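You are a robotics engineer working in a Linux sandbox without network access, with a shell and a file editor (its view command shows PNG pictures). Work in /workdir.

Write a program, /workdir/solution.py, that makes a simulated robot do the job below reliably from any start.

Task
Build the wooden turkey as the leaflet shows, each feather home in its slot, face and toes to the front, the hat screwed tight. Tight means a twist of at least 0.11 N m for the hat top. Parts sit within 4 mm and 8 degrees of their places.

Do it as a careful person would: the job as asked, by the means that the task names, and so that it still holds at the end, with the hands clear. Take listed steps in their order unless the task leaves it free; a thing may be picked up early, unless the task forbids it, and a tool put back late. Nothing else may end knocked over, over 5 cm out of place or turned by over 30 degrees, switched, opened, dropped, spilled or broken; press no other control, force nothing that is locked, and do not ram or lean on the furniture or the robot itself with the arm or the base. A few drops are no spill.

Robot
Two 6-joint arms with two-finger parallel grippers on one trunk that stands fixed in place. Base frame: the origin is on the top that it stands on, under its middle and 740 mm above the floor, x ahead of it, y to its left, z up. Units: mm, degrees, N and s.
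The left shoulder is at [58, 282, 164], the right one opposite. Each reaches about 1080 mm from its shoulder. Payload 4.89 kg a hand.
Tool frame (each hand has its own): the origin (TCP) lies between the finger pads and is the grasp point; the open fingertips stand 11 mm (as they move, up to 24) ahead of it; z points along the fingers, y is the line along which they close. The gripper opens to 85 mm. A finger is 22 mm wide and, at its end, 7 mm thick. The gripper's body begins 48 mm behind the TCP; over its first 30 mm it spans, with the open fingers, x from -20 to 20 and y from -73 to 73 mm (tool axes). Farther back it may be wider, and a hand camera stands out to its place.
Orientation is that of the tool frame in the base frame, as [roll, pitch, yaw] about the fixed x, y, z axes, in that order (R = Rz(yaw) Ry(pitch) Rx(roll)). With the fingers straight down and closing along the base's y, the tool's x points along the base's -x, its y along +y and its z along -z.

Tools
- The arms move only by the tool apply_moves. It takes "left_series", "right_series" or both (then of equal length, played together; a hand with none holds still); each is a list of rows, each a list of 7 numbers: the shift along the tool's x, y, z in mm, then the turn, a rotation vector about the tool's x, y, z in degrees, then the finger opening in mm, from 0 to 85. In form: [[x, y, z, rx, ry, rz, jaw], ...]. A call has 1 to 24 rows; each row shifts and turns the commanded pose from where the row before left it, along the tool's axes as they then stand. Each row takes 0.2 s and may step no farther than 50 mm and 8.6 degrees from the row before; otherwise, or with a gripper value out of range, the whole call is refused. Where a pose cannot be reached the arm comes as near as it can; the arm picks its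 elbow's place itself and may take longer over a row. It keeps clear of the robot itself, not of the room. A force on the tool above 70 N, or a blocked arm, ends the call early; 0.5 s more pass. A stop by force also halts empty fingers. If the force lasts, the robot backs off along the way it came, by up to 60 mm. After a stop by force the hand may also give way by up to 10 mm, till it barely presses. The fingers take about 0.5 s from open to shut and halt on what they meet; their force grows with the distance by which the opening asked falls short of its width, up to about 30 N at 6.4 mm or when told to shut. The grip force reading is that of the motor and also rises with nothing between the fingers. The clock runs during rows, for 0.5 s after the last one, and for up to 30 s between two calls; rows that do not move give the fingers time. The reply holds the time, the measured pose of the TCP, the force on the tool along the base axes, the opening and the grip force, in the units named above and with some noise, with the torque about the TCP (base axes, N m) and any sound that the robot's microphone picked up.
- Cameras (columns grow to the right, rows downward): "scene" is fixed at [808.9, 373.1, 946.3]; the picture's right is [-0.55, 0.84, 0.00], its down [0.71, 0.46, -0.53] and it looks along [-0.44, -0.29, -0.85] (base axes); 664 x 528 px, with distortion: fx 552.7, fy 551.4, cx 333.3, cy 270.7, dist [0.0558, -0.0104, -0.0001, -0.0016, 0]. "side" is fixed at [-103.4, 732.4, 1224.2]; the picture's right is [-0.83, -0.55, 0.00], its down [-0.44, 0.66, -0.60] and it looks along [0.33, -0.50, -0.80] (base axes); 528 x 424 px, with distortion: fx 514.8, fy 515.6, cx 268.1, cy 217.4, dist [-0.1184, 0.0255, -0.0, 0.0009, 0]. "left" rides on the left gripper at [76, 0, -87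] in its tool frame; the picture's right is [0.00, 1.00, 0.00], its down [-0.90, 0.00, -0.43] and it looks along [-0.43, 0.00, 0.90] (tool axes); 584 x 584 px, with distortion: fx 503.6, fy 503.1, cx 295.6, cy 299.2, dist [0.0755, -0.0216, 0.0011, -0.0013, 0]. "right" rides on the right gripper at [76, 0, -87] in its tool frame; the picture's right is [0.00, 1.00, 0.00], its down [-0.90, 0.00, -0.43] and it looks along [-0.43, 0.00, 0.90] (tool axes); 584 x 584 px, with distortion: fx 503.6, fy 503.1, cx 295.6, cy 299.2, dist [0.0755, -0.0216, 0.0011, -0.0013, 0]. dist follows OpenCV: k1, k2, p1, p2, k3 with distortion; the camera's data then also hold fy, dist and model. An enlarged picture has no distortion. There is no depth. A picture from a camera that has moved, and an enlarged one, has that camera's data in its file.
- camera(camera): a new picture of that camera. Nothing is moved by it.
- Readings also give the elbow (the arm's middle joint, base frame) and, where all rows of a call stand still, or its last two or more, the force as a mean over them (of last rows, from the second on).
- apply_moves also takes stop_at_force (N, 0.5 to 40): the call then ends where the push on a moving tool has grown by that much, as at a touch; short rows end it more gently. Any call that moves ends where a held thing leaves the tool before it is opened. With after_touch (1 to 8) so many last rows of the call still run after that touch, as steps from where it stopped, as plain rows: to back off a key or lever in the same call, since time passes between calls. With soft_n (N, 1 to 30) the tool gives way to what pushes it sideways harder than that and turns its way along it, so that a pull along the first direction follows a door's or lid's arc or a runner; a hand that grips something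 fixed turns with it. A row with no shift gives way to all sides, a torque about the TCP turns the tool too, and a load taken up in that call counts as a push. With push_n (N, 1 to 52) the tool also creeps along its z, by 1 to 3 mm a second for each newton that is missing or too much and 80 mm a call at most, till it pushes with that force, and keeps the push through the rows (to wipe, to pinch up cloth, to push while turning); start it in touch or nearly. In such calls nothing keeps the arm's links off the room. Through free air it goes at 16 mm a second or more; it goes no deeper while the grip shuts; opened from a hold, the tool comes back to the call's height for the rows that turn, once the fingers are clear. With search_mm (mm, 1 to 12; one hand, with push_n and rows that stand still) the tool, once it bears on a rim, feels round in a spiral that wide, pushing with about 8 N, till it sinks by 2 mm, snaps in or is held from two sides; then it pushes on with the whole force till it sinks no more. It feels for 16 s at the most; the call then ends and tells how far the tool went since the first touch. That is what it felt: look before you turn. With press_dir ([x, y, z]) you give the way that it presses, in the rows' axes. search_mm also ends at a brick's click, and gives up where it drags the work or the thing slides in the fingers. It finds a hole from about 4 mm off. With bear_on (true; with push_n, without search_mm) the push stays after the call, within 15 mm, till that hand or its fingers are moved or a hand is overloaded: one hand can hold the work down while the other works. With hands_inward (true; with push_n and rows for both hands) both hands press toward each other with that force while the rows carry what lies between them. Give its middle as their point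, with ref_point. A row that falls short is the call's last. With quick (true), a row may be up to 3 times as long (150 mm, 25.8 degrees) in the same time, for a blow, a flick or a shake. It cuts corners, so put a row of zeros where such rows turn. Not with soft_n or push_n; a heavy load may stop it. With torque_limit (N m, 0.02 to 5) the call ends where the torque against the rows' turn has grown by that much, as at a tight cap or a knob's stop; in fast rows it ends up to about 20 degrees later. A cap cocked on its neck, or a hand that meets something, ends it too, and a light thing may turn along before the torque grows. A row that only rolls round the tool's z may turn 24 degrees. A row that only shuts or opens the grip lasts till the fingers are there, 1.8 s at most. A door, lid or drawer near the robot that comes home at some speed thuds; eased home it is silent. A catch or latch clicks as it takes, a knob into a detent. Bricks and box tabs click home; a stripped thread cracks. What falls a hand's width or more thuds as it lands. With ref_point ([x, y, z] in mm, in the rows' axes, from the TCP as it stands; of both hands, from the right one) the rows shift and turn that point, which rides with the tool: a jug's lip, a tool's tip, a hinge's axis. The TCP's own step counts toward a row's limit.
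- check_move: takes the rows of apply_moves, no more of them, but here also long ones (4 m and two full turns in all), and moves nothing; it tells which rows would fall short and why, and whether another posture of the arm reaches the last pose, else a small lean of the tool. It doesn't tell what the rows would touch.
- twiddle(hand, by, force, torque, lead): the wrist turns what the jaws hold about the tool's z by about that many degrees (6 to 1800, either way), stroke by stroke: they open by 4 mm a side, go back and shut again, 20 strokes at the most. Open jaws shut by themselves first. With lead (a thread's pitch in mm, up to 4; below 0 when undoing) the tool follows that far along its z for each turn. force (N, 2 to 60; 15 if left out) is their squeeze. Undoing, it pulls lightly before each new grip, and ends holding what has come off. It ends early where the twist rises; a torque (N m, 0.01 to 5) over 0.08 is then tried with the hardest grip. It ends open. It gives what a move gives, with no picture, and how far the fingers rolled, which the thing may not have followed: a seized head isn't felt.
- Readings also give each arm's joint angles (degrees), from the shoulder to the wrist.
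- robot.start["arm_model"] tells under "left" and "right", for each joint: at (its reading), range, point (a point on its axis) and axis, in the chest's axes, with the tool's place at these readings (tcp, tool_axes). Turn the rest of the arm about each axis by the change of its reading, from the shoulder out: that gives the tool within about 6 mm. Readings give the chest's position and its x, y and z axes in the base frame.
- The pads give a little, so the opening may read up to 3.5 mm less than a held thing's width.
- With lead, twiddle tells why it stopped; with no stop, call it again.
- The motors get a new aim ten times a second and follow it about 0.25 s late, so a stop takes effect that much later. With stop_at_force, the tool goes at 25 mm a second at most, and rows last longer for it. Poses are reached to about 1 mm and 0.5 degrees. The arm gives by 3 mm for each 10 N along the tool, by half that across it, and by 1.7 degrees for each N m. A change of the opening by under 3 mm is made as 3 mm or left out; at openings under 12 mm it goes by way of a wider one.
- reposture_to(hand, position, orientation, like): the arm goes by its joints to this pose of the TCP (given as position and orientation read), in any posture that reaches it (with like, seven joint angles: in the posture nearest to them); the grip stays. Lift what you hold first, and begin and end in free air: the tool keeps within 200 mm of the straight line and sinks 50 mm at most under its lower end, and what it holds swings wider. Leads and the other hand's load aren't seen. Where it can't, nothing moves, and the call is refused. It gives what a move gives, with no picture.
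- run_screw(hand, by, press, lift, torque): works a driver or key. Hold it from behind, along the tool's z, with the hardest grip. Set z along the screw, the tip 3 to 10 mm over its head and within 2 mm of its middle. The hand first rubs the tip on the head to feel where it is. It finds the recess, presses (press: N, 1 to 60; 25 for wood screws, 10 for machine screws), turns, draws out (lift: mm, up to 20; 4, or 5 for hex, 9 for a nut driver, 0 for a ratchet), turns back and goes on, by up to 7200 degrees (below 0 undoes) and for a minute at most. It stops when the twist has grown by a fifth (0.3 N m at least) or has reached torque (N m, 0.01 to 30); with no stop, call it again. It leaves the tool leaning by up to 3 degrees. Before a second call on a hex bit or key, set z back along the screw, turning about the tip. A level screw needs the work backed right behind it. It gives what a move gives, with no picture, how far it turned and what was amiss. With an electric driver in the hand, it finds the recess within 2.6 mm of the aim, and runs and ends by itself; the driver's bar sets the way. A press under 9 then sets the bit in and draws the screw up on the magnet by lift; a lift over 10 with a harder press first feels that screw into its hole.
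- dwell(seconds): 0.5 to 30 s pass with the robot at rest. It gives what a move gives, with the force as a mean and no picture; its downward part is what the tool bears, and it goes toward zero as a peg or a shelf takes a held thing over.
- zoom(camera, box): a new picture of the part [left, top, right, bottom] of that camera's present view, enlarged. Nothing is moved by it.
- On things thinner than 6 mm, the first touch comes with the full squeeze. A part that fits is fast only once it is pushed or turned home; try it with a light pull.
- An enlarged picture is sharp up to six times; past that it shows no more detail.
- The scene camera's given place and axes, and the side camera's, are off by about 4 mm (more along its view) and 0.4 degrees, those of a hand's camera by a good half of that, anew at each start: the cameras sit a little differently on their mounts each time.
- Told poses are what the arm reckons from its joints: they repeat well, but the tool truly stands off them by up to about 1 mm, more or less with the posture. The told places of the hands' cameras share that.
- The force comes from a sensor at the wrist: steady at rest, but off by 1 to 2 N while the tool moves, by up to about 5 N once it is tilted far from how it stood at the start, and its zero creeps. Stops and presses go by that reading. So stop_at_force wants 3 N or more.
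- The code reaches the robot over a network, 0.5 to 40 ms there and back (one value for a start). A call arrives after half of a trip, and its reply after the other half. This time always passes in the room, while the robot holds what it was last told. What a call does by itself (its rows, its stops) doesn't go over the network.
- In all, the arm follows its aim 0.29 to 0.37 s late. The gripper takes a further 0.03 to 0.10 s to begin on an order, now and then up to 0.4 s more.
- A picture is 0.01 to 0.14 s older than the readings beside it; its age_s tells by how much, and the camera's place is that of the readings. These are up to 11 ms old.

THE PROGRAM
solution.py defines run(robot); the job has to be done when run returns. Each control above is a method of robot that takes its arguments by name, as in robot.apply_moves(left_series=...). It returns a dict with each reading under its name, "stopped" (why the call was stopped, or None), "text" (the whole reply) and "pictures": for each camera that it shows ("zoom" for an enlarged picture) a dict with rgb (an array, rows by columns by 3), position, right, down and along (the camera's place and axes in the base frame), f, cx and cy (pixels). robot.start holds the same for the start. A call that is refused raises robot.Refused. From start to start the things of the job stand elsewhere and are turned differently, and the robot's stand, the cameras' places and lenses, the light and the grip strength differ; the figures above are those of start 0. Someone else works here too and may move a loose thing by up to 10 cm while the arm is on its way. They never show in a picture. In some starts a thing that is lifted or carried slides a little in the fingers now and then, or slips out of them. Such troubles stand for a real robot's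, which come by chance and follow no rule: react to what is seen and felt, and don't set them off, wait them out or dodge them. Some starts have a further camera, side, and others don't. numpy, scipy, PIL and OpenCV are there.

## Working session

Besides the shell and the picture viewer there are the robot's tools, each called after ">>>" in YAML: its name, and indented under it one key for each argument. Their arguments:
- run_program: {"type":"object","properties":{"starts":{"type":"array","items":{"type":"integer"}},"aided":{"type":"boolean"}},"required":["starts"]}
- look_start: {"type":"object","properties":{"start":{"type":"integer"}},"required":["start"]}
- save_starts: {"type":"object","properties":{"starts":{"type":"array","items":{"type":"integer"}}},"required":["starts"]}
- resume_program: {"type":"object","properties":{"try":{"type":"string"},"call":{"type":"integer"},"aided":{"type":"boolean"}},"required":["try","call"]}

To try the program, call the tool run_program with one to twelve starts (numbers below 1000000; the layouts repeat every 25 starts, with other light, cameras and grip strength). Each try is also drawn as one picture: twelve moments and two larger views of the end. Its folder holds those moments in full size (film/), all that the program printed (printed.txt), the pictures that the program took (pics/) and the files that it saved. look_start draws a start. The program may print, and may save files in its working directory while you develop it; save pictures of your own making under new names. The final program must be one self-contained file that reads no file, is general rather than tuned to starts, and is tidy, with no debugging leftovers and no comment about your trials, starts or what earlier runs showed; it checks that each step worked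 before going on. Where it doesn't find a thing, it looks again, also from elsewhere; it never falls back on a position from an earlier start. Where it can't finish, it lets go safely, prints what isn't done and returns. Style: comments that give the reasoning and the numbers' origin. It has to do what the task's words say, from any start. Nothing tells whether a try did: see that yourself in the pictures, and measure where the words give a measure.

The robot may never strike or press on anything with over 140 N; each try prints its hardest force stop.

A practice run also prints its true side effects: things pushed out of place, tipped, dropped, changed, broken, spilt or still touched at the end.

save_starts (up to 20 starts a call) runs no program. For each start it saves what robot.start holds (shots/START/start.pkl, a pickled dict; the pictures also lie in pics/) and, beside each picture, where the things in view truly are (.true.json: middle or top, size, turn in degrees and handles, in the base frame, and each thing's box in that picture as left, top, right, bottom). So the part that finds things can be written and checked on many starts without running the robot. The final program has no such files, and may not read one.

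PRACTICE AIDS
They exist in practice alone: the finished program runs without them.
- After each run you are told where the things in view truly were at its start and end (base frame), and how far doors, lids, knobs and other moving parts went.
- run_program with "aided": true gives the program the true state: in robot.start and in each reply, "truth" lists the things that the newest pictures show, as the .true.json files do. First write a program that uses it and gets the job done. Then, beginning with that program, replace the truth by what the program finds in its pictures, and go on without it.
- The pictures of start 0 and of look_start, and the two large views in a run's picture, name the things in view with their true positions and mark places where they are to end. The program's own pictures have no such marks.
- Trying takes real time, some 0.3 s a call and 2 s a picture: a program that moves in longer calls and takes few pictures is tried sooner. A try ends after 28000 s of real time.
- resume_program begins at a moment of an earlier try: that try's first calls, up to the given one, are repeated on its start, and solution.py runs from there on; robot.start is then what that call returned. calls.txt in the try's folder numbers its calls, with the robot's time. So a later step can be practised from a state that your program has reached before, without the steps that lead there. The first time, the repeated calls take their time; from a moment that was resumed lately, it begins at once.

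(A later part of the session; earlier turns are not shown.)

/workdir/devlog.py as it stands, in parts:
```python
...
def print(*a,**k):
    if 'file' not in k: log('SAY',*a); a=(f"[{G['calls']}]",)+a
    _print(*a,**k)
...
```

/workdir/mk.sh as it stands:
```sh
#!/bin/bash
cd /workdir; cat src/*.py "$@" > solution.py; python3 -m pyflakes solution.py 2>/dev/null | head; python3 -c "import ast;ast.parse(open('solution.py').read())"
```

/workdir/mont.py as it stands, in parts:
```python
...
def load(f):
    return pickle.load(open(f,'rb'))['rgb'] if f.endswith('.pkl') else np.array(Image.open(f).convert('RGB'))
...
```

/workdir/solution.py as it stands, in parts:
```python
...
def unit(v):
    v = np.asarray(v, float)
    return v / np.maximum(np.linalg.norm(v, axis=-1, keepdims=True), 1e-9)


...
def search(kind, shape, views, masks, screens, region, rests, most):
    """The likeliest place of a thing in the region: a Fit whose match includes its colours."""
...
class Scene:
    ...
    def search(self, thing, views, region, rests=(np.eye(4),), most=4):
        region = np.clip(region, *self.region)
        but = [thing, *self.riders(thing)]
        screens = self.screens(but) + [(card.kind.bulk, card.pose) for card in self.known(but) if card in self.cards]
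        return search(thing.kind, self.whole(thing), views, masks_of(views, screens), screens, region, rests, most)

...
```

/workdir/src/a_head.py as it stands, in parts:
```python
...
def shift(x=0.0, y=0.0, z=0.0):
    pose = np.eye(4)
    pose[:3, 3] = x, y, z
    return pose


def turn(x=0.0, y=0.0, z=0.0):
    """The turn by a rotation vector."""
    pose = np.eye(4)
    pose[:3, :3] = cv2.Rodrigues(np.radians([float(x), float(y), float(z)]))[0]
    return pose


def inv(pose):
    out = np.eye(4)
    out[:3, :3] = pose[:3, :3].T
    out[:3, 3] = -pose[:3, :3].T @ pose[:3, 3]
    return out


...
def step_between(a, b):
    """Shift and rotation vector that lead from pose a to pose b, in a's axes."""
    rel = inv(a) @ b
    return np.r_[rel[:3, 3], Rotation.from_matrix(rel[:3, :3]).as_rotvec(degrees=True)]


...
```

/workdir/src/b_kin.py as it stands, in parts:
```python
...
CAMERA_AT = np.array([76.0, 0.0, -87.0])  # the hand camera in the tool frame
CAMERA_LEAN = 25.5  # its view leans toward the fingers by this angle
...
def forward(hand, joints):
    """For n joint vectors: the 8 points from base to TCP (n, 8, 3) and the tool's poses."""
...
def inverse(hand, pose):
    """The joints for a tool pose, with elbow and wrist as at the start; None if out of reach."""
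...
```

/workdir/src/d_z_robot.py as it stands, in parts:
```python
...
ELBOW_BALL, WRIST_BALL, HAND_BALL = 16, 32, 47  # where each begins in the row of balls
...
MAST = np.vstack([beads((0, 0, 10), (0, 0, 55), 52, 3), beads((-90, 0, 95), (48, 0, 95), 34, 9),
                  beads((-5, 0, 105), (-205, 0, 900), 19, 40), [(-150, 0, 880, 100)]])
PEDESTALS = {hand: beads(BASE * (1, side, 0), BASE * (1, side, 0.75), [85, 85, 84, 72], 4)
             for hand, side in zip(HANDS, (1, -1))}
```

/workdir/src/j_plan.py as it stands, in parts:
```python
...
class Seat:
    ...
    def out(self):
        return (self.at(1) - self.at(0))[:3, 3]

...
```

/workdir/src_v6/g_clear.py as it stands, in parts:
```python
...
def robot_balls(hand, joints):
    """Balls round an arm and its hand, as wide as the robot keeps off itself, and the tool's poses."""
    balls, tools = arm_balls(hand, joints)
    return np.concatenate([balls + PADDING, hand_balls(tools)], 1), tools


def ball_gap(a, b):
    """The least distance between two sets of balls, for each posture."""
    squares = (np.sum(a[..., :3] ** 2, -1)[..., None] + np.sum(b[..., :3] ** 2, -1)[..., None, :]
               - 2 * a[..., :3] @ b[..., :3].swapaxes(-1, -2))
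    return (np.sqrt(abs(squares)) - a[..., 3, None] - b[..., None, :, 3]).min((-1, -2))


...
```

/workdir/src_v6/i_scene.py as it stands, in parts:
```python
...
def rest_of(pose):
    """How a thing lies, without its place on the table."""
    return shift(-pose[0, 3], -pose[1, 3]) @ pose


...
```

View /workdir/runs/042_start16/film.png

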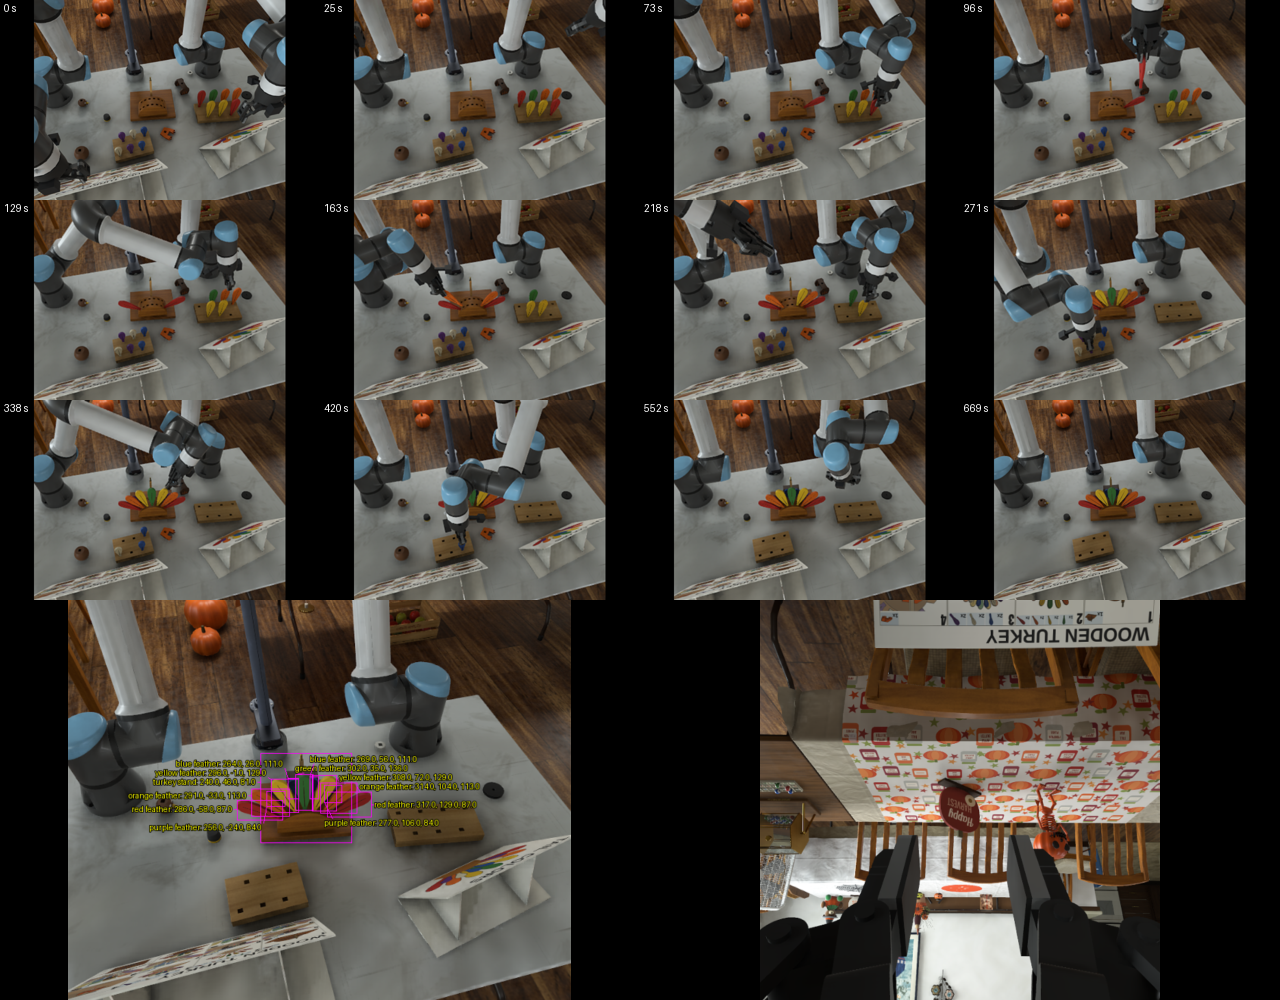

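```bash
cd /workdir && sed -n 368,392p runs/042_start16/calls.txt | tr '\n' ';'; echo; ls runs/042_start16/pics | tail -44 | tr '\n' ' '; echo; cat runs/042_start16/pics/482_left.json | head -c 900; echo; cp solution.py final_v6.py; ls *.py
```

```text
368 523.3 s apply_moves;369 523.3 s camera;370 523.4 s zoom;371 524.8 s apply_moves;372 524.9 s camera;373 524.9 s zoom;374 526.1 s apply_moves;375 528.5 s apply_moves;376 534.1 s apply_moves;377 535.2 s apply_moves;378 537.3 s apply_moves;379 537.3 s camera;380 537.4 s zoom;381 546.4 s apply_moves;382 552.0 s apply_moves;383 554.5 s apply_moves;384 554.6 s camera;385 555.9 s apply_moves;386 557.2 s apply_moves;387 562.9 s apply_moves;388 563.0 s camera;389 564.1 s apply_moves;390 565.4 s apply_moves;391 571.1 s apply_moves;392 571.1 s camera;
403_right.json 403_right.png 405_right.json 405_right.png 411_right.json 411_right.png 412_zoom.json 412_zoom.png 414_right.json 414_right.png 415_zoom.json 415_zoom.png 421_right.json 421_right.png 422_zoom.json 422_zoom.png 427_left.json 427_left.png 431_left.json 431_left.png 435_left.json 435_left.png 439_left.json 439_left.png 444_left.json 444_left.png 448_left.json 448_left.png 452_left.json 452_left.png 456_left.json 456_left.png 461_left.json 461_left.png 465_left.json 465_left.png 469_left.json 469_left.png 473_left.json 473_left.png 478_left.json 478_left.png 482_left.json 482_left.png 
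{"position": [59.8, 261.1, 230.4], "right": [0.9909, -0.1344, -0.0025], "down": [-0.1119, -0.8153, -0.568], "along": [0.0743, 0.5632, -0.823], "f": 503.6, "cx": 295.6, "cy": 299.2, "fy": 503.1, "dist": [0.0755, -0.0216, 0.0011, -0.0013, 0], "model": "radial", "age_s": 0.047}
chk.py
devlog.py
dims.py
dr.py
drop.py
drv.py
drv2.py
dv.py
e1.py
ed.py
final_v6.py
kin.py
lib0.py
mont.py
ov.py
p1.py
probe.py
rect.py
sim.py
sim2.py
solution.py
stop1.py
t1.py
t10.py
t11.py
t12.py
t13.py
t14.py
t15.py
t16.py
t2.py
t20.py
t21.py
t22.py
t23.py
t24.py
t25.py
t26.py
t27.py
t28.py
t3.py
t30.py
t31.py
t32.py
t33.py
t34.py
t35.py
t36.py
t37.py
t38.py
t39.py
t4.py
t40.py
t41.py
t42.py
t43.py
t44.py
t45.py
t46.py
t47.py
t48.py
t5.py
t6.py
t7.py
t8.py
t9.py
vw.py
why.py
x1.py
x2.py
x3.py
x4.py
x5.py
x6.py
y1.py
y2.py
y3.py
y4.py
y5.py
y6.py
y7.py
z1.py
z2.py
z3.py
z4.py
z5.py
z6.py
```

```bash
cd /workdir && cat probe.py | head -70; cat > /tmp/p16.py <<'EOF'


def run(robot):
    r = robot.dwell(seconds=0.5)
    print(r['text'][:1200])
    pose = shift(*r['left_position']); pose[:3, :3] = Rotation.from_euler("xyz", r["left_orientation"], degrees=True).as_matrix()
    poses = [shift(z=-10 * k) @ pose for k in range(11)]
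    rows = [[*map(float, step_between(a, b)), 52.0] for a, b in zip(poses, poses[1:])]
    print(robot.check_move(left_series=rows)['text'][:2500])
    q = [inverse('left', p) for p in poses]
    for k, x in enumerate(q):
        print(k, None if x is None else np.round(x, 1))
    r = robot.apply_moves(left_series=rows[:7])
    print(r['text'][:1500])
EOF
./mk.sh /tmp/p16.py
```

```text
def run(robot):
    B=Builder(robot); rig=B.rig; L,R=rig.arms['left'],rig.arms['right']
    r=np.random.default_rng(0); out=[]
    while len(out)<400:
        P=shift(r.uniform(20,220),r.uniform(-400,-180),r.uniform(15,90))@turn(z=r.uniform(0,360))@turn(y=r.uniform(0,35))@turn(z=r.uniform(0,360))@DOWN
        q=inverse('left',P); q2=inverse('left',shift(40,30,60)@P)
        if q is None or q2 is None or abs(q[5]-L.joints[5])>100: continue
        b=robot_balls('left',q)[0]
        g=min(ball_gap(b,MAST)[0],ball_gap(b,PEDESTALS['right'])[0],ball_gap(b,R.balls)[0])
        if not -5<g<45: continue
        poses=[shift(40,30,60)@L.pose,shift(40,30,60)@P,P]
        rows=[[*map(float,step_between(a,b)),85.] for a,b in zip([L.pose]+poses,poses)]
        try: t=robot.check_move(left_series=rows)['text']
        except robot.Refused as e: t='REFUSED '+str(e)
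        out.append((P,q,R.joints,t))
    pickle.dump(out,open('probe.pkl','wb')); print(out[0][3],out[1][3])
```

>>> resume_program:
  try: "042_start16"
  call: 384

```text
start 16: the program ran to its end; ended at 557 s after 3 calls; force stops 0; side effects: none; picture: runs/043_start16/film.png
truly, at the start (base frame, mm): turkey stand middle [240.0, 44.0, 81.0], turned -99.0 degrees; red feather middle [324.0, 266.0, 75.0], turned -99.0 degrees; orange feather middle [350.0, 432.0, 75.0], turned -99.0 degrees; yellow feather middle [400.0, 339.0, 75.0], turned -99.0 degrees; green feather middle [332.0, 321.0, 75.0], turned -99.0 degrees; yellow feather middle [391.0, 284.0, 75.0], turned -99.0 degrees; orange feather middle [341.0, 377.0, 75.0], turned -99.0 degrees; red feather middle [409.0, 394.0, 75.0], turned -99.0 degrees; purple feather middle [484.0, -100.0, 51.0], turned -89.0 degrees; cream feather middle [420.0, -78.0, 51.0], turned -89.0 degrees; blue feather middle [483.0, -52.0, 51.0], turned -89.0 degrees; blue feather middle [418.0, -30.0, 51.0], turned -89.0 degrees; cream feather middle [485.0, -148.0, 51.0], turned -89.0 degrees; purple feather middle [421.0, -126.0, 51.0], turned -89.0 degrees; orange feet middle [421.0, 78.0, 5.0], turned 139.0 degrees; turkey body middle [436.0, -302.0, 28.0], turned -101.0 degrees
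truly, at the end (base frame, mm): turkey stand middle [240.0, 46.0, 81.0], turned -99.0 degrees; red feather middle [317.0, 129.0, 87.0], turned -99.0 degrees; orange feather middle [291.0, -33.0, 113.0], turned 81.0 degrees; yellow feather middle [296.0, -1.0, 129.0], turned -99.0 degrees; green feather middle [302.0, 35.0, 136.0], turned -99.0 degrees; yellow feather middle [308.0, 72.0, 129.0], turned 81.0 degrees; orange feather middle [314.0, 104.0, 113.0], turned -99.0 degrees; red feather middle [286.0, -58.0, 87.0], turned -99.0 degrees; purple feather middle [277.0, 106.0, 84.0], turned -99.0 degrees; cream feather middle [273.0, 83.0, 102.0], turned -99.0 degrees; blue feather middle [264.0, 26.0, 111.0], turned -99.0 degrees; blue feather middle [269.0, 56.0, 111.0], turned -99.0 degrees; cream feather middle [260.0, -1.0, 102.0], turned -99.0 degrees; purple feather middle [256.0, -24.0, 84.0], turned -99.0 degrees; orange feet middle [184.0, 55.0, 25.0], turned -100.0 degrees; turkey body middle [197.0, 52.0, 58.0], turned -9.0 degrees
time: 555.6
left_position: [65.4, 296.4, 120.2]
left_orientation: [-179.8, -60.1, 87.7]
left_contact_force: [-0.9, 0.7, 2.3]
left_mean force: [-0.98, 0.52, 2.52]
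left_torque: [-0.33, -0.02, -0.18]
left_grip_width: 52.4
left_gripper_force: 0.1
left_joint angles: [66.7, -5.4, 0.0, 137.3, 74.4, 111.8, -13.4]
left_elbow: [38.2, 454.1, 586.9]
right_position: [413.1, -286.0, 680.7]
right_orientation: [179.7, 40.1, -179.9]
right_contact_force: [1.4, -1.2, -0.8]
right_mean force: [1.41, -1.03, -0.86]
right_torque: [0.12, 0.11, 0.11]
right_grip_width: 34.6
right_gripper_force: 0.0
right_joint angles: [-0.4, -25.1, 0.0, 75.0, 90.0, 89.4, -0.4]
right_elbow: [-120.0, -411.9, 549.0]
chest position: [-0.0, -0.0, 164.2]
chest axes: [[1.0, 0.0, 0.0], [0.0, 1.0, 0.0], [0.0, 0.0, 1.0]]
left hand would fall short: row 5, 6, 7, 8, 9, 10 (row 5: the arm would meet the robot's body; short by 9.0 mm and 0.0 degrees; another posture of the arm reaches the last pose)
0 [ 66.7  -5.4 137.4  74.4 111.8 -13.4]
1 [ 66.7  -4.1 138.2  76.6 111.8 -13.4]
2 [ 66.7  -2.6 138.9  78.8 111.8 -13.4]
3 [ 66.7  -1.1 139.6  81.  111.8 -13.4]
4 [ 66.7   0.5 140.3  83.3 111.8 -13.4]
5 [ 66.7   2.2 140.9  85.6 111.8 -13.4]
6 [ 66.7   3.9 141.5  87.9 111.8 -13.4]
7 [ 66.7   5.7 142.1  90.3 111.8 -13.4]
8 [ 66.7   7.6 142.5  92.6 111.8 -13.4]
9 [ 66.7   9.6 143.   95.  111.8 -13.4]
10 [ 66.7  11.6 143.4  97.4 111.8 -13.4]
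time: 557.4
left_position: [65.5, 296.1, 79.2]
left_orientation: [-179.8, -60.1, 87.7]
left_contact_force: [-0.6, 1.2, 3.1]
left_torque: [-0.45, -0.01, -0.15]
left_grip_width: 52.4
left_gripper_force: 0.1
left_joint angles: [66.7, 0.7, 0.0, 140.3, 83.5, 111.8, -13.4]
left_elbow: [56.0, 411.8, 589.1]
left hand out of reach, approached as far as the arm can: row 5 (row 5: the arm would meet the robot's body; short by 9.0 mm and 0.0 degrees)
right_position: [413.1, -286.0, 680.7]
right_orientation: [179.7, 40.1, -179.9]
right_contact_force: [1.3, -0.7, -0.9]
right_torque: [0.07, 0.09, 0.07]
right_grip_width: 34.6
right_gripper_force: 0.0
right_joint angles: [-0.4, -25.1, 0.0, 75.0, 90.0, 89.4, -0.4]
right_elbow: [-120.0, -411.9, 549.0]
left joints allow a turn about the tool's z of: [160.0, -180.0]
chest position: [-0.0, -0.0, 164.2]
chest axes: [[1.0, 0.0, 0.0], [0.0, 1.0, 0.0], [0.0, 0.0, 1.0]]
```

```bash
cd /workdir && cat > /tmp/p16.py <<'EOF'


def run(robot):
    import pickle
    r0 = robot.dwell(seconds=0.5)
    pose = shift(*r0['left_position']); pose[:3, :3] = Rotation.from_euler("xyz", r0["left_orientation"], degrees=True).as_matrix()
    rj = np.delete(r0['right_joint angles'], 2)
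    r = np.random.default_rng(0); out = []
    while len(out) < 500:
        R = turn(z=r.uniform(-60, 60)) @ turn(x=r.uniform(-35, 25)) @ rest_of(pose) @ turn(z=r.uniform(-40, 40))
        R[:3, 3] = 0
        wrist = np.array([r.uniform(20, 150), r.uniform(-40, 170), r.uniform(90, 330)])
        P = shift(*(wrist + 242 * R[:3, 2])) @ R
        A = shift(110, 40, 110) @ P
        S = shift(130, 0, 130) @ pose
        q, qa = inverse('left', P), inverse('left', A)
        if q is None or qa is None or P[2, 3] < 5: continue
        b = robot_balls('left', q)[0]
        if not -40 < ball_gap(b, MAST)[0] < 30: continue
        poses = [S, A, P]
        rows = [[*map(float, step_between(a, b)), 52.] for a, b in zip([pose] + poses, poses)]
        try: t = robot.check_move(left_series=rows)['text']
        except robot.Refused as e: t = 'REFUSED ' + str(e)
        out.append((A, P, t))
    pickle.dump(out, open('probe.pkl', 'wb')); print(out[0][2], out[1][2])
EOF
./mk.sh /tmp/p16.py
```

```text
(no output)
```

>>> resume_program:
  try: "042_start16"
  call: 384

```text
start 16: the program ran to its end; ended at 570 s after 501 calls; force stops 0; side effects: none; picture: runs/044_start16/film.png
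truly, at the start (base frame, mm): turkey stand middle [240.0, 44.0, 81.0], turned -99.0 degrees; red feather middle [324.0, 266.0, 75.0], turned -99.0 degrees; orange feather middle [350.0, 432.0, 75.0], turned -99.0 degrees; yellow feather middle [400.0, 339.0, 75.0], turned -99.0 degrees; green feather middle [332.0, 321.0, 75.0], turned -99.0 degrees; yellow feather middle [391.0, 284.0, 75.0], turned -99.0 degrees; orange feather middle [341.0, 377.0, 75.0], turned -99.0 degrees; red feather middle [409.0, 394.0, 75.0], turned -99.0 degrees; purple feather middle [484.0, -100.0, 51.0], turned -89.0 degrees; cream feather middle [420.0, -78.0, 51.0], turned -89.0 degrees; blue feather middle [483.0, -52.0, 51.0], turned -89.0 degrees; blue feather middle [418.0, -30.0, 51.0], turned -89.0 degrees; cream feather middle [485.0, -148.0, 51.0], turned -89.0 degrees; purple feather middle [421.0, -126.0, 51.0], turned -89.0 degrees; orange feet middle [421.0, 78.0, 5.0], turned 139.0 degrees; turkey body middle [436.0, -302.0, 28.0], turned -101.0 degrees
truly, at the end (base frame, mm): turkey stand middle [240.0, 46.0, 81.0], turned -99.0 degrees; red feather middle [317.0, 129.0, 87.0], turned -99.0 degrees; orange feather middle [291.0, -33.0, 113.0], turned 81.0 degrees; yellow feather middle [296.0, -1.0, 129.0], turned -99.0 degrees; green feather middle [302.0, 35.0, 136.0], turned -99.0 degrees; yellow feather middle [308.0, 72.0, 129.0], turned 81.0 degrees; orange feather middle [314.0, 104.0, 113.0], turned -99.0 degrees; red feather middle [286.0, -58.0, 87.0], turned -99.0 degrees; purple feather middle [277.0, 106.0, 84.0], turned -99.0 degrees; cream feather middle [273.0, 83.0, 102.0], turned -99.0 degrees; blue feather middle [264.0, 26.0, 111.0],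 turned -99.0 degrees; blue feather middle [269.0, 56.0, 111.0], turned -99.0 degrees; cream feather middle [260.0, -1.0, 102.0], turned -99.0 degrees; purple feather middle [256.0, -24.0, 84.0], turned -99.0 degrees; orange feet middle [184.0, 55.0, 25.0], turned -100.0 degrees; turkey body middle [197.0, 52.0, 58.0], turned -9.0 degrees
left hand would fall short: row 3 (row 3: the arm would meet the robot's body; short by 93.0 mm and 0.0 degrees; no clear posture reaches the last pose from here; it does with the tool turned by [18.0, 4.0, 24.0] degrees about the base axes) left hand would fall short: row 2, 3 (row 2: the arm would meet the robot's body; short by 44.0 mm and 15.0 degrees; another posture of the arm reaches the last pose)
```

```bash
cd /workdir && ./mk.sh && cp solution.py lib0.py && cat > pa.py <<'EOF'
import pickle,re,collections,sys
from lib0 import *
np.set_printoptions(precision=0,suppress=True,linewidth=200)
out=pickle.load(open('runs/044_start16/probe.pkl','rb'))
C=collections.Counter(); rows=[]; free=[]
for A,P,t in out:
    m=re.search(r'fall short: row ([\d, ]+) \(row (\d): ([^;]+); short by ([\d.]+) mm and ([\d.]+)',t)
    if not m: C[t[:50]]+=1; free.append(inverse('left',P)); continue
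    C[m[1],m[3]]+=1
    if m[2]=='3':
        d=float(m[4]); Q=shift(*(d*unit([110,40,110])))@P; q=inverse('left',Q)
        if q is not None: rows.append((q,Q,m[3]))
print(C)
def near(q):
    b=robot_balls('left',q)[0][0]
    D=np.linalg.norm(b[:,None,:3]-MAST[None,:,:3],axis=2)-b[:,3,None]-MAST[None,:,3]
    i,j=np.unravel_index(D.argmin(),D.shape); return D.min(),i,j,b[i]
print('free: least gaps',np.sort([near(q)[0] for q in free])[:20])
R=sorted([(*near(q),Q,w) for q,Q,w in rows],key=lambda r:-r[0])
print(len(R)); 
for r in R[::max(1,len(R)//50)]: print(f'{r[0]:.0f}',r[1],r[2],r[3],r[4][:3,3],r[5][-12:])
pickle.dump((rows,free),open('/tmp/bound.pkl','wb'))
EOF
python3 pa.py
```

```text
Counter({'every row is in reach': 324, ('3', "the arm would meet the robot's body"): 114, ('2, 3', "the arm would meet the robot's body"): 55, ('2', "the arm would meet the robot's body"): 7})
free: least gaps [-40. -38. -38. -37. -37. -34. -32. -31. -30. -30. -30. -29. -29. -27. -27. -27. -26. -26. -26. -26.]
114
162 43 11 [152. 123. 275.  45.] [ 89. 316. 159.] robot's body
152 44 11 [147. 110. 273.  45.] [ 39. 278. 247.] robot's body
142 42 11 [169.  85. 259.  45.] [140. 349. 226.] robot's body
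135 42 18 [140.  77. 279.  45.] [ 80. 334. 239.] robot's body
132 42 19 [137.  67. 292.  45.] [ 49. 316. 255.] robot's body
123 42 11 [146.  70. 257.  45.] [ 74. 326. 233.] robot's body
121 49 11 [ 62. 189. 151.  42.] [ 48. 255. 144.] robot's body
117 47 19 [ 43. 173. 273.  58.] [-28. 241. 253.] robot's body
112 42 20 [109.  78. 298.  45.] [ 45. 335. 266.] robot's body
106 41 11 [149.  75. 231.  45.] [ 59. 292. 173.] robot's body
88 41 18 [ 97.  61. 270.  45.] [ 20. 289. 247.] robot's body
62 42 11 [138.  84. 165.  45.] [170. 330.  66.] robot's body
60 42 17 [ 69.  70. 228.  45.] [129. 323. 170.] robot's body
36 42 11 [ 91.  74. 172.  45.] [142. 324.  95.] robot's body
25 42 11 [125.  50. 146.  45.] [140. 308.  79.] robot's body
4 42 16 [ 36.  16. 211.  45.] [218. 154.  73.] robot's body
3 42 15 [ 40.  19. 190.  45.] [173. 183.  27.] robot's body
2 42 16 [ 40.  10. 195.  45.] [162. 231. 110.] robot's body
2 42 17 [ 30.  21. 222.  45.] [208. 196. 128.] robot's body
1 42 16 [ 30.  34. 194.  45.] [210. 196.  82.] robot's body
1 42 18 [ 26. -19. 235.  45.] [177. 100.  50.] robot's body
-0 39 19 [ 18.  15. 267.  45.] [211.  87. 126.] robot's body
-1 44 16 [ 29.  28. 201.  45.] [ 21. 175.  64.] robot's body
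-1 44 16 [ 28.  32. 192.  45.] [-94. 172. 117.] robot's body
-2 45 21 [ -4.  39. 298.  45.] [-119.  153.  253.] robot's body
-2 45 17 [ 19.  33. 226.  45.] [-83. 161. 190.] robot's body
-2 43 16 [ 27.  31. 196.  45.] [-121.  206.  149.] robot's body
-2 49 16 [-14.  56. 199.  42.] [-25. 121. 180.] robot's body
-3 47 14 [ 22.  62. 164.  58.] [-8. 92. 73.] robot's body
-3 44 15 [ 28.  37. 168.  45.] [-68. 206. 118.] robot's body
-3 44 14 [ 15.  53. 150.  45.] [-113.  165.   42.] robot's body
-3 46 19 [-17.  55. 256.  45.] [-104.  125.  180.] robot's body
-4 47 15 [-12.  73. 164.  58.] [-62. 128.  97.] robot's body
-4 45 19 [-13.  53. 255.  45.] [-113.  128.  143.] robot's body
-4 42 10 [ 26.  48. 152.  45.] [ 56. 288.  37.] robot's body
-4 49 14 [ -9.  56. 154.  42.] [-22. 114. 120.] robot's body
-4 49 17 [-32.  56. 210.  42.] [-32. 108. 166.] robot's body
-5 44 15 [ 23.  40. 175.  45.] [-97. 170.  80.] robot's body
-5 49 14 [ -2.  54. 149.  42.] [  1. 105. 104.] robot's body
-6 47 11 [130.  17. 113.  58.] [194.  55.  46.] robot's body
-6 47 2 [-39.  86.  98.  58.] [-94. 124.  25.] robot's body
-8 47 20 [-30.  67. 262.  58.] [-93. 128. 213.] robot's body
-8 49 18 [-25.  51. 238.  42.] [-30.  93. 185.] robot's body
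-9 49 15 [ -2.  49. 162.  42.] [ -1.  99. 116.] robot's body
-9 44 11 [ 64.  19. 160.  45.] [166. 178.  91.] robot's body
-9 49 20 [-25.  46. 277.  42.] [-50. 109. 274.] robot's body
-12 51 8 [  2.  44. 114.  26.] [  8.  83. 119.] robot's body
-12 49 15 [  5.  41. 176.  42.] [  4.  90. 129.] robot's body
-13 47 16 [ 23.  42. 193.  58.] [-15.  87. 112.] robot's body
-13 49 2 [-27.  71.  81.  42.] [ -9. 125.  44.] robot's body
-13 47 8 [ -3.  74. 123.  58.] [-54. 125.  54.] robot's body
-14 47 10 [ 35.  70. 128.  58.] [ -2. 127.  54.] robot's body
-15 47 17 [ -5.  54. 222.  58.] [-55. 106. 152.] robot's body
-16 45 10 [ 35.  36. 147.  45.] [-37. 146.  42.] robot's body
-18 49 9 [  8.  51. 123.  42.] [ -2. 111.  92.] robot's body
-21 47 11 [ 89.  46. 132.  58.] [131.  79.  47.] robot's body
-23 49 2 [22. 66. 69. 42.] [ 15. 124.  33.] robot's body
```

```bash
cd /workdir && cat > pb.py <<'EOF'
import pickle
from lib0 import *
np.set_printoptions(precision=0,suppress=True,linewidth=200)
rows,free=pickle.load(open('/tmp/bound.pkl','rb'))
def gaps(q):
    b=robot_balls('left',q)[0]
    def g(a,c):
        D=np.linalg.norm(a[:,None,:3]-c[None,:,:3],axis=2)-a[:,3,None]-c[None,:,3]
        i,j=np.unravel_index(D.argmin(),D.shape); return D.min(),i,j
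    b=b[0]
    return [g(b,MAST),g(b[WRIST_BALL-5:],PEDESTALS['left']),g(b[WRIST_BALL+5:],b[:ELBOW_BALL]),g(b[HAND_BALL:],b[ELBOW_BALL:WRIST_BALL])]
R=[(np.array([66.7,0.7,140.3,83.5,111.8,-13.4]),)]+sorted(rows,key=lambda r:-gaps(r[0])[0][0])[:31]
for r in R:
    q=r[0]; print(q,forward('left',q)[1][0][:3,3],' | '.join(f'{a:4.0f} {i:2d} {j:2d}' for a,i,j in gaps(q)))
print('free, nearest to own base')
for q in sorted(free,key=lambda q:min(gaps(q)[1][0],gaps(q)[2][0]))[:25]: print(q,forward('left',q)[1][0][:3,3],' | '.join(f'{a:4.0f} {i:2d} {j:2d}' for a,i,j in gaps(q)))
EOF
python3 pb.py
```

```text
[ 67.   1. 140.  84. 112. -13.] [ 65. 296.  79.]   44 42 16 |   12 25  2 |   28 14  2 |   62  6 15
[ 48. -13. 136.  65. 111.   0.] [ 89. 316. 159.]  162 43 11 |   13 25  3 |  -15 14  2 |   74  6 14
[ 40.  -7. 138.  59. 134. -47.] [167. 376. 179.]  152 42 11 |   20 24  3 |   -9 14  0 |    0  6 15
[ 51.  -1. 124.  40.  96.  22.] [ 39. 278. 247.]  152 44 11 |   90 23  3 |   13 15  6 |   98  0 14
[ 44.   2. 127.  50.  98.  30.] [ 65. 275. 198.]  151 45 11 |   63 23  3 |    5 15  3 |  100  0 15
[ 47.  -4. 131.  45. 126.  15.] [140. 349. 226.]  142 42 11 |   31 24  3 |   -1 14  1 |   46  6 13
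[ 51.  -7. 126.  47.  87.  34.] [  5. 257. 228.]  137 49 17 |   94 23  3 |    8 15  4 |  115  0 14
[ 53.  -6. 129.  42. 114. -29.] [ 80. 334. 239.]  135 42 18 |   45 23  3 |    4 15  1 |   29  6 13
[ 52.  -9. 137.  68. 114.  23.] [ 94. 317. 147.]  134 42 18 |   11 25  3 |   -3 15  1 |   75  0 15
[ 55.  -6. 126.  39. 106. -13.] [ 49. 316. 255.]  132 42 19 |   62 23  3 |   -0 14  6 |   48  6 13
[ 51.  -3. 131.  54. 112. -29.] [ 88. 314. 190.]  131 42 11 |   29 25  3 |   -7 14  2 |   43  6 14
[ 53.  -2. 129.  42. 111. -17.] [ 74. 326. 233.]  123 42 11 |   45 25  3 |    2 15  1 |   37  6 13
[ 45.  -3. 143.  89. 125.   8.] [157. 327.  83.]  121 42 11 |   19 24  2 |   43 16  2 |   58  0 15
[ 44.  -2. 132.  65.  92.  25.] [ 48. 255. 144.]  121 49 11 |   46 23  3 |    1 13  2 |  110  0 15
[ 54.  -3. 125.  45.  84.   0.] [-11. 248. 227.]  121 47 18 |   88 23  3 |   10 15  4 |  106  6 13
[ 54.  -5. 124.  40.  80. -29.] [-28. 241. 253.]  117 47 19 |  105 23  3 |   14 13  6 |   88  6 12
[ 49.  -5. 143.  86. 121. -44.] [132. 321.  88.]  114 42 11 |   -4 24  2 |   10 14  1 |   26  6 15
[ 58.  -9. 128.  36. 108. -28.] [ 45. 335. 266.]  112 42 20 |   55 23  3 |   -2 14  7 |   31  6 13
[ 59.  -9. 127.  52.  87.  -7.] [-18. 263. 210.]  109 44 20 |   71 23  3 |    0 15  4 |  100  6 13
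[ 53.   2. 130.  56. 104.  29.] [ 59. 292. 173.]  106 41 11 |   38 25  3 |   -3 15  2 |   91  0 15
[ 53.  -3. 135.  57. 129. -45.] [145. 340. 183.]  101 42 11 |   28 24  3 |   -1 14  0 |    9  6 15
[ 62.   0. 124.  39.  99.  11.] [ 20. 289. 247.]   88 41 18 |   83 23  3 |    9 14  6 |   85  6 12
[ 47.  -1. 149.  85. 141. -52.] [177. 375.  99.]   88 42 11 |  -11 24  2 |   -4 12  0 |   -8  6 15
[ 51.   7. 144.  91. 132. -12.] [170. 330.  66.]   62 42 11 |    6 24  1 |   49 12  1 |   21  6 15
[ 60.  -0. 143.  63. 143. -33.] [168. 353. 154.]   62 42 11 |    6 24  3 |  -12 14  0 |  -16  6 15
[ 63.  -2. 135.  60. 129. -12.] [129. 323. 170.]   60 42 17 |   10 24  3 |   -7 14  0 |   24  6 14
[ 57.   3. 142.  78. 132.  11.] [151. 332. 106.]   53 42 11 |   -4 24  2 |   25 14  0 |   46  0 15
[ 59.   6. 141.  79. 130. -12.] [142. 324.  95.]   36 42 11 |   -7 24  2 |   20 14  0 |   26  6 15
[ 58.   9. 141.  74. 135.  21.] [155. 336. 105.]   30 42 11 |   -6 24  2 |   26 14  0 |   42  0 15
[ 57.  14. 137.  78. 125. -32.] [140. 308.  79.]   25 42 11 |   10 24  2 |   32 14  1 |   21  6 15
[ 71.   9. 143.  82. 133. -37.] [129. 313.  82.]   21 42  9 |  -11 24  2 |   14 14  0 |    3  6 15
[ 71.  11. 139. 122. 144. -79.] [218. 154.  73.]    4 42 16 |  156 22  2 |  128  0  8 |   17  6 15
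free, nearest to own base
[ 73.  -5. 131.  65.  99. -42.] [  3. 275. 152.]   26 42 20 |   56 23  2 |    6 14  3 |   71  6 15
[ 55.  21. 134.  72. 115. -30.] [100. 307.  81.]   28 42 11 |    8 25  2 |   18 14  2 |   42  6 15
[ 68.   9. 132.  61. 125. -16.] [114. 297. 147.]   17 42 11 |   25 24  3 |   11 14  1 |   29  6 14
[ 72.  -2. 131.  54. 130. -35.] [122. 300. 196.]   21 42 18 |   46 24  3 |   18 14  0 |   10  6 15
[ 74.   1. 120.  36. 100. -26.] [  2. 284. 268.]   17 42 20 |   92 23  3 |   23 14  7 |   47  6 12
[ 75.   5. 123.  46.  95.  28.] [-15. 273. 213.]    7 42 18 |   87 23  3 |   25 15  3 |  103  0 14
[ 72.  10. 136.  76. 133.   2.] [136. 279. 103.]   -1 42 15 |   26 24  2 |   49 14  0 |   37  6 15
[ 72.   6. 133.  67. 126. -47.] [117. 279. 136.]    6 42 16 |   38 24  3 |   27 14  0 |   15  6 15
[ 69.  17. 139.  94. 108. -39.] [ 50. 281.  16.]  -22 42 11 |   28 25  0 |   65 14  2 |   53  6 15
[ 74.   2. 126.  61.  84. -11.] [-57. 244. 162.]   16 41 18 |   90 23  2 |   31 15  4 |  110  6 14
[ 60.  15. 126.  60.  76.  13.] [-35. 200. 133.]   27 44 11 |  104 23  2 |   34 13  4 |  132  0 15
[ 70.   7. 131.  62. 130. -25.] [136. 275. 151.]    9 42 16 |   47 24  3 |   35 14  0 |   14  6 15
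[ 72.  13. 142.  98. 135. -42.] [146. 265.  44.]   -2 42  9 |   35 24  1 |   76 12  1 |   -1  6 15
[ 64.  12. 140.  97. 107.  28.] [ 67. 264.  19.]   12 42 11 |   37 23  1 |   71 16  3 |   86  0 15
[ 73.   8. 124.  56.  99. -29.] [  8. 254. 165.]   12 41 17 |   74 23  2 |   38 14  3 |   69  6 14
[ 60.  10. 137.  72. 143.  10.] [197. 305. 121.]   22 42 11 |   39 24  2 |   54 14  0 |   25  6 15
[ 59.  17. 126.  60.  69.  -7.] [-53. 182. 131.]   22 44 11 |  121 23  2 |   39 13  4 |  135  6 14
[ 74.   3. 122.  50.  84.   9.] [-58. 243. 207.]   15 43 19 |  106 23  3 |   39 15  4 |  120  6 13
[ 70.  11. 125.  55. 116.  10.] [ 89. 265. 168.]   22 42 16 |   64 24  3 |   41 14  2 |   68  6 13
[ 57.  19. 132.  74.  72.   4.] [-49. 203.  74.]   20 44 11 |   95 23  2 |   43 13  4 |  136  0 15
[ 73.  -1. 124.  48. 118. -24.] [ 82. 276. 224.]   17 42 20 |   77 25  3 |   43 14  1 |   30  6 14
[ 74.   5. 120.  47.  84. -25.] [-55. 239. 213.]   16 43 19 |  107 23  3 |   44 15  4 |   89  6 13
[ 67.  11. 141. 104. 117. -34.] [104. 257.  17.]   14 42 11 |   44 24  1 |   87 12  2 |   36  6 15
[ 62.  17. 136.  94. 101.  27.] [ 51. 249.  12.]    4 41 11 |   46 23  1 |   89 16  4 |   95  0 15
[ 73.   2. 144. 101.  99. -17.] [  9. 263.  24.]   26 42 17 |   52 23  1 |   48 16  2 |   83  6 15
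```

```bash
cd /workdir && cat > /tmp/p16.py <<'EOF'


def run(robot):
    import pickle, re
    r0 = robot.dwell(seconds=0.5)
    pose = shift(*r0['left_position']); pose[:3, :3] = Rotation.from_euler("xyz", r0["left_orientation"], degrees=True).as_matrix()
    def test(name, A, jaw=52.):
        poses = [A] + [shift(z=-5 * k) @ A for k in range(1, 23)]
        rows = [[*map(float, step_between(a, b)), jaw] for a, b in zip([pose] + poses, poses)]
        t = robot.check_move(left_series=rows)['text']
        m = re.search(r'\(row (\d+): ([^;]+); short by ([\d.]+) mm and ([\d.]+)', t)
        rs = re.search(r'row ([\d, ]+) \(', t)
        print(name, 'free' if not m else f"z {poses[int(m[1]) - 1][2, 3] + float(m[3]):.0f} row {m[1]} rows..{rs[1].split(',')[-1]} {m[2][-14:]} {'other' if 'another' in t else 'none'}")
    test('same', pose)
    for jaw in (10., 30., 85.): test(f'jaw {jaw}', pose, jaw)
    for d in (-10, -5, 5, 10):
        test(f'x {d}', shift(x=d) @ pose); test(f'y {d}', shift(y=d) @ pose)
    at = shift(*pose[:3, 3])
    for d in (-10, -5, 5, 10):
        for ax in 'xz': test(f'turn base {ax} {d}', at @ turn(**{ax: d}) @ inv(at) @ pose)
        test(f'roll {3 * d}', pose @ turn(z=3 * d))
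    test('roll 90', pose @ turn(z=90)); test('roll -90', pose @ turn(z=-90))
EOF
./mk.sh /tmp/p16.py
```

```text
(no output)
```

>>> resume_program:
  try: "042_start16"
  call: 384

```text
start 16: the program ran to its end; ended at 556 s after 27 calls; force stops 0; side effects: none; picture: runs/045_start16/film.png
truly, at the start (base frame, mm): turkey stand middle [240.0, 44.0, 81.0], turned -99.0 degrees; red feather middle [324.0, 266.0, 75.0], turned -99.0 degrees; orange feather middle [350.0, 432.0, 75.0], turned -99.0 degrees; yellow feather middle [400.0, 339.0, 75.0], turned -99.0 degrees; green feather middle [332.0, 321.0, 75.0], turned -99.0 degrees; yellow feather middle [391.0, 284.0, 75.0], turned -99.0 degrees; orange feather middle [341.0, 377.0, 75.0], turned -99.0 degrees; red feather middle [409.0, 394.0, 75.0], turned -99.0 degrees; purple feather middle [484.0, -100.0, 51.0], turned -89.0 degrees; cream feather middle [420.0, -78.0, 51.0], turned -89.0 degrees; blue feather middle [483.0, -52.0, 51.0], turned -89.0 degrees; blue feather middle [418.0, -30.0, 51.0], turned -89.0 degrees; cream feather middle [485.0, -148.0, 51.0], turned -89.0 degrees; purple feather middle [421.0, -126.0, 51.0], turned -89.0 degrees; orange feet middle [421.0, 78.0, 5.0], turned 139.0 degrees; turkey body middle [436.0, -302.0, 28.0], turned -101.0 degrees
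truly, at the end (base frame, mm): turkey stand middle [240.0, 46.0, 81.0], turned -99.0 degrees; red feather middle [317.0, 129.0, 87.0], turned -99.0 degrees; orange feather middle [291.0, -33.0, 113.0], turned 81.0 degrees; yellow feather middle [296.0, -1.0, 129.0], turned -99.0 degrees; green feather middle [302.0, 35.0, 136.0], turned -99.0 degrees; yellow feather middle [308.0, 72.0, 129.0], turned 81.0 degrees; orange feather middle [314.0, 104.0, 113.0], turned -99.0 degrees; red feather middle [286.0, -58.0, 87.0], turned -99.0 degrees; purple feather middle [277.0, 106.0, 84.0], turned -99.0 degrees; cream feather middle [273.0, 83.0, 102.0], turned -99.0 degrees; blue feather middle [264.0, 26.0, 111.0], turned -99.0 degrees; blue feather middle [269.0, 56.0, 111.0], turned -99.0 degrees; cream feather middle [260.0, -1.0, 102.0], turned -99.0 degrees; purple feather middle [256.0, -24.0, 84.0], turned -99.0 degrees; orange feet middle [184.0, 55.0, 25.0], turned -100.0 degrees; turkey body middle [197.0, 52.0, 58.0], turned -9.0 degrees
same z 78 row 10 rows.. 23 e robot's body other
jaw 10.0 z 78 row 10 rows.. 23 e robot's body other
jaw 30.0 z 78 row 10 rows.. 23 e robot's body other
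jaw 85.0 z 78 row 10 rows.. 23 e robot's body other
x -10 free
y -10 free
x -5 z 75 row 11 rows.. 23 e robot's body other
y -5 free
x 5 z 78 row 10 rows.. 23 e robot's body other
y 5 z 85 row 9 rows.. 23 e robot's body other
x 10 z 75 row 11 rows.. 23 e robot's body other
y 10 z 95 row 7 rows.. 23 e robot's body other
turn base x -10 z 81 row 10 rows.. 23 e robot's body other
turn base z -10 z 87 row 9 rows.. 23 e robot's body other
roll -30 free
turn base x -5 z 80 row 10 rows.. 23 e robot's body other
turn base z -5 z 80 row 10 rows.. 23 e robot's body other
roll -15 free
turn base x 5 z 75 row 11 rows.. 23 e robot's body other
turn base z 5 free
roll 15 z 78 row 10 rows.. 23 e robot's body other
turn base x 10 z 73 row 11 rows.. 23 e robot's body none
turn base z 10 free
roll 30 z 78 row 10 rows.. 23 e robot's body other
roll 90 z 66 row 13 rows.. 23 e robot's body none
roll -90 z 66 row 13 rows.. 23 e robot's body none
```

View /workdir/runs/042_start16/pics/427_left.png

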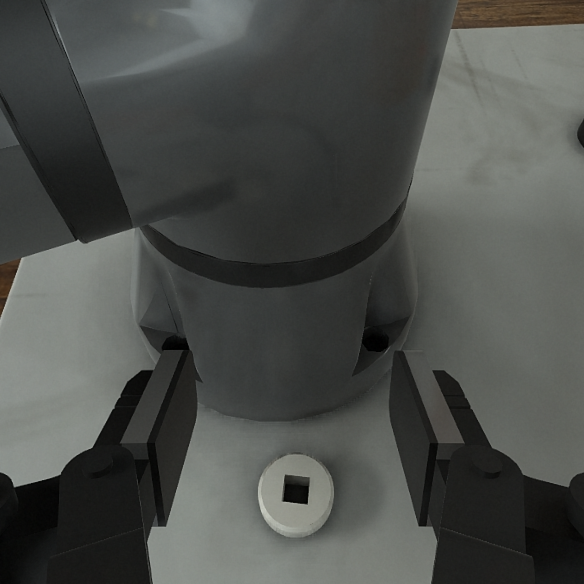

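```bash
cd /workdir && ./mk.sh && cat > pc.py <<'EOF'
import json,glob
from lib0 import *
np.set_printoptions(precision=0,suppress=True,linewidth=200)
for f in sorted(glob.glob('runs/042_start16/pics/4[2-9]*_left.json')):
    d=json.load(open(f)); P=shift(*d['position']); P[:3,:3]=np.c_[d['right'],d['down'],d['along']]
    M=shift(*CAMERA_AT)@turn(y=-CAMERA_LEAN)@turn(z=90)
    T=P@inv(M); print(f[-13:],T[:3,3],'tilt',round(np.degrees(np.arccos(-T[2,2]))),'z',100*T[:3,2],'y',100*T[:3,1],inverse('left',T))
EOF
python3 pc.py; sed -n 1,80p sim2.py
```

```text
427_left.json [ 65. 298. 121.] tilt 60 z [  3.  87. -50.] y [100.  -4.  -0.] [ 67.  -6. 138.  74. 112. -13.]
431_left.json [ 64. 299. 120.] tilt 60 z [ 12.  86. -50.] y [ 99. -13.  -0.] [ 70.  -6. 138.  75. 114. -15.]
435_left.json [ 64. 298. 121.] tilt 60 z [ 13.  86. -50.] y [ 99. -14.   1.] [ 71.  -6. 138.  75. 114. -14.]
439_left.json [ 64. 298. 121.] tilt 60 z [ 13.  86. -50.] y [ 99. -15.   0.] [ 71.  -6. 138.  75. 114. -14.]
444_left.json [ 64. 298. 121.] tilt 60 z [ 12.  86. -50.] y [ 99. -15.  -1.] [ 71.  -6. 138.  75. 114. -15.]
448_left.json [ 64. 298. 122.] tilt 60 z [ 13.  86. -50.] y [ 99. -15.   0.] [ 71.  -6. 138.  75. 114. -14.]
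452_left.json [ 65. 298. 121.] tilt 60 z [ 13.  86. -50.] y [ 99. -15.   0.] [ 71.  -6. 138.  75. 114. -15.]
456_left.json [ 64. 299. 121.] tilt 60 z [ 13.  86. -50.] y [ 99. -15.   0.] [ 71.  -6. 138.  75. 114. -14.]
461_left.json [ 64. 298. 121.] tilt 60 z [ 12.  86. -50.] y [ 99. -15.  -1.] [ 71.  -6. 138.  75. 114. -15.]
465_left.json [ 64. 298. 121.] tilt 60 z [ 12.  86. -50.] y [ 99. -14.   0.] [ 70.  -6. 138.  75. 114. -14.]
469_left.json [ 64. 299. 121.] tilt 60 z [ 12.  86. -50.] y [ 99. -14.  -0.] [ 71.  -6. 138.  75. 114. -15.]
473_left.json [ 64. 299. 122.] tilt 60 z [ 12.  86. -50.] y [ 99. -13.  -0.] [ 70.  -6. 138.  75. 114. -15.]
478_left.json [ 64. 299. 121.] tilt 60 z [ 13.  86. -50.] y [ 99. -14.   1.] [ 71.  -6. 138.  75. 114. -14.]
482_left.json [ 65. 298. 121.] tilt 60 z [ 12.  86. -50.] y [ 99. -13.  -0.] [ 70.  -6. 138.  75. 114. -15.]
"""Kinematic walk through the whole job, without pictures."""
from sim import *
import builtins
def rand_layout(B,seed):
    r=np.random.default_rng(seed); sc=B.scene; U=r.uniform
    for t in sc.loose: t.local=None
    sx,sy=U(165,505),U(-130,150)
    gens=[(sc.stand,lambda:(sx,sy,r.choice([-90,-90,90,180,0])+U(-13,13))),
      (sc.racks[0],lambda:(U(260,450),sy+U(230,330),U(-125,-60))),(sc.racks[1],lambda:(U(210,380),sy-U(200,320),U(72,120))),
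      (sc.cards[0],lambda:(U(410,565),sy+U(240,380),U(-10,10))),(sc.cards[1],lambda:(U(410,520),sy-U(250,430),U(-10,10)))]
    gens+=[(t,lambda:(U(-10,520),U(-480,480),U(-180,180))) for t in sc.parts.values()]
    for t,g in gens:
        pts=m.surface_points((t.kind.bulk or t.kind.shape).corners,15.)
        for k in range(3000):
            P=on_table(*g()); q=apply(P,pts)
            d=sc.room_at(q,[t]).min() if sc.known([t]) else 99
            if d>(25 if t not in sc.cards else 10) and (t not in sc.parts.values() or off_robot(q).min()>40): t.put(P); break
        else: return rand_layout(B,seed+100000)
def kinematic(B,log):
    rig=B.rig
    def follow(arm,poses,**k):
        for p in poses:
            q=inverse(arm.hand,p)
            if q is not None: arm.joints=q
        arm.pose=poses[-1]; B.rows+=len(poses)
        arm.width=arm.jaw if arm.jaw>0 else B.w
    rig.follow=follow; rig.look=lambda *a,**k: None; B.rows=0
    def check_site(arm,thing): return [None]
    B.check_site=check_site; B.sight=lambda *a: None
    B.scene.sort_feathers=lambda *a: None; B.scene.in_seat=lambda t,s,v: Fit(s[0],1,100)
    def look_for(t): t.missing=False
    B.look_for=look_for; B.inspect=lambda: setattr(B,'inspected',True)
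    def screw(arm,hat,seat): hat.built=seat.name; hat.missing=False; arm.jaw=arm.width=40
    B.screw=screw
    def sink(arm,seat,h): follow(arm,[seat.at(h)@inv(arm.load.local)]); return h
    B.sink=sink
    def show(arm):
        flip = np.eye(4) if arm.hand == "left" else MIRROR
        B.travel(arm, flip @ SHOWING @ flip); B.travel(B.idle(arm), flip @ aimed_at(apply(SHOWING, [0, 0, 40]), 300, 90, 70) @ flip); arm.unsure=False; log.append('show')
    B.show=show
    reach=B.reach
    def rch(plan):
        B.w=plan.grip.width; t=plan.thing
        if t.kind is STAND: s=step_between(t.pose,plan.seat.at(0)); log.append(f'slide({np.hypot(*s[:2]):.0f},{s[5]:.0f})')
        elif plan.seat.name is None: log.append('relay:'+t.kind.name.replace(' feather',''))
        elif plan.grip.cost>=POOR: log.append('poor:'+plan.seat.name.replace(' feather in',''))
        reach(plan)
    B.reach=rch
    m.print=lambda s: log.append('!'+s[14:70])
def walk(s):
    B=fresh(s if s<13 else 0); log=[]
    if s>=13: rand_layout(B,s)
    st=B.scene.stand.pose; t0=time.time()
    m.PATIENCE=3; kinematic(B,log); B.build(); left=[x.name for st_ in B.open_seats() for x in st_]
    from itertools import groupby
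    print(s,f'({st[0,3]:.0f},{st[1,3]:.0f};{yaw_of(st):.0f})','OK' if not left else 'FAIL '+left[0],f'{time.time()-t0:.0f}s rows {B.rows}',' '.join(k+(f'x{n}' if (n:=len(list(g)))>1 else '') for k,g in groupby(log))[:330],flush=True)
    return B
if __name__=='__main__':
    from multiprocessing import Pool
    def w(s): walk(s)
    with Pool(2) as p: p.map(w,range(int(sys.argv[1]),int(sys.argv[2])),1)
```

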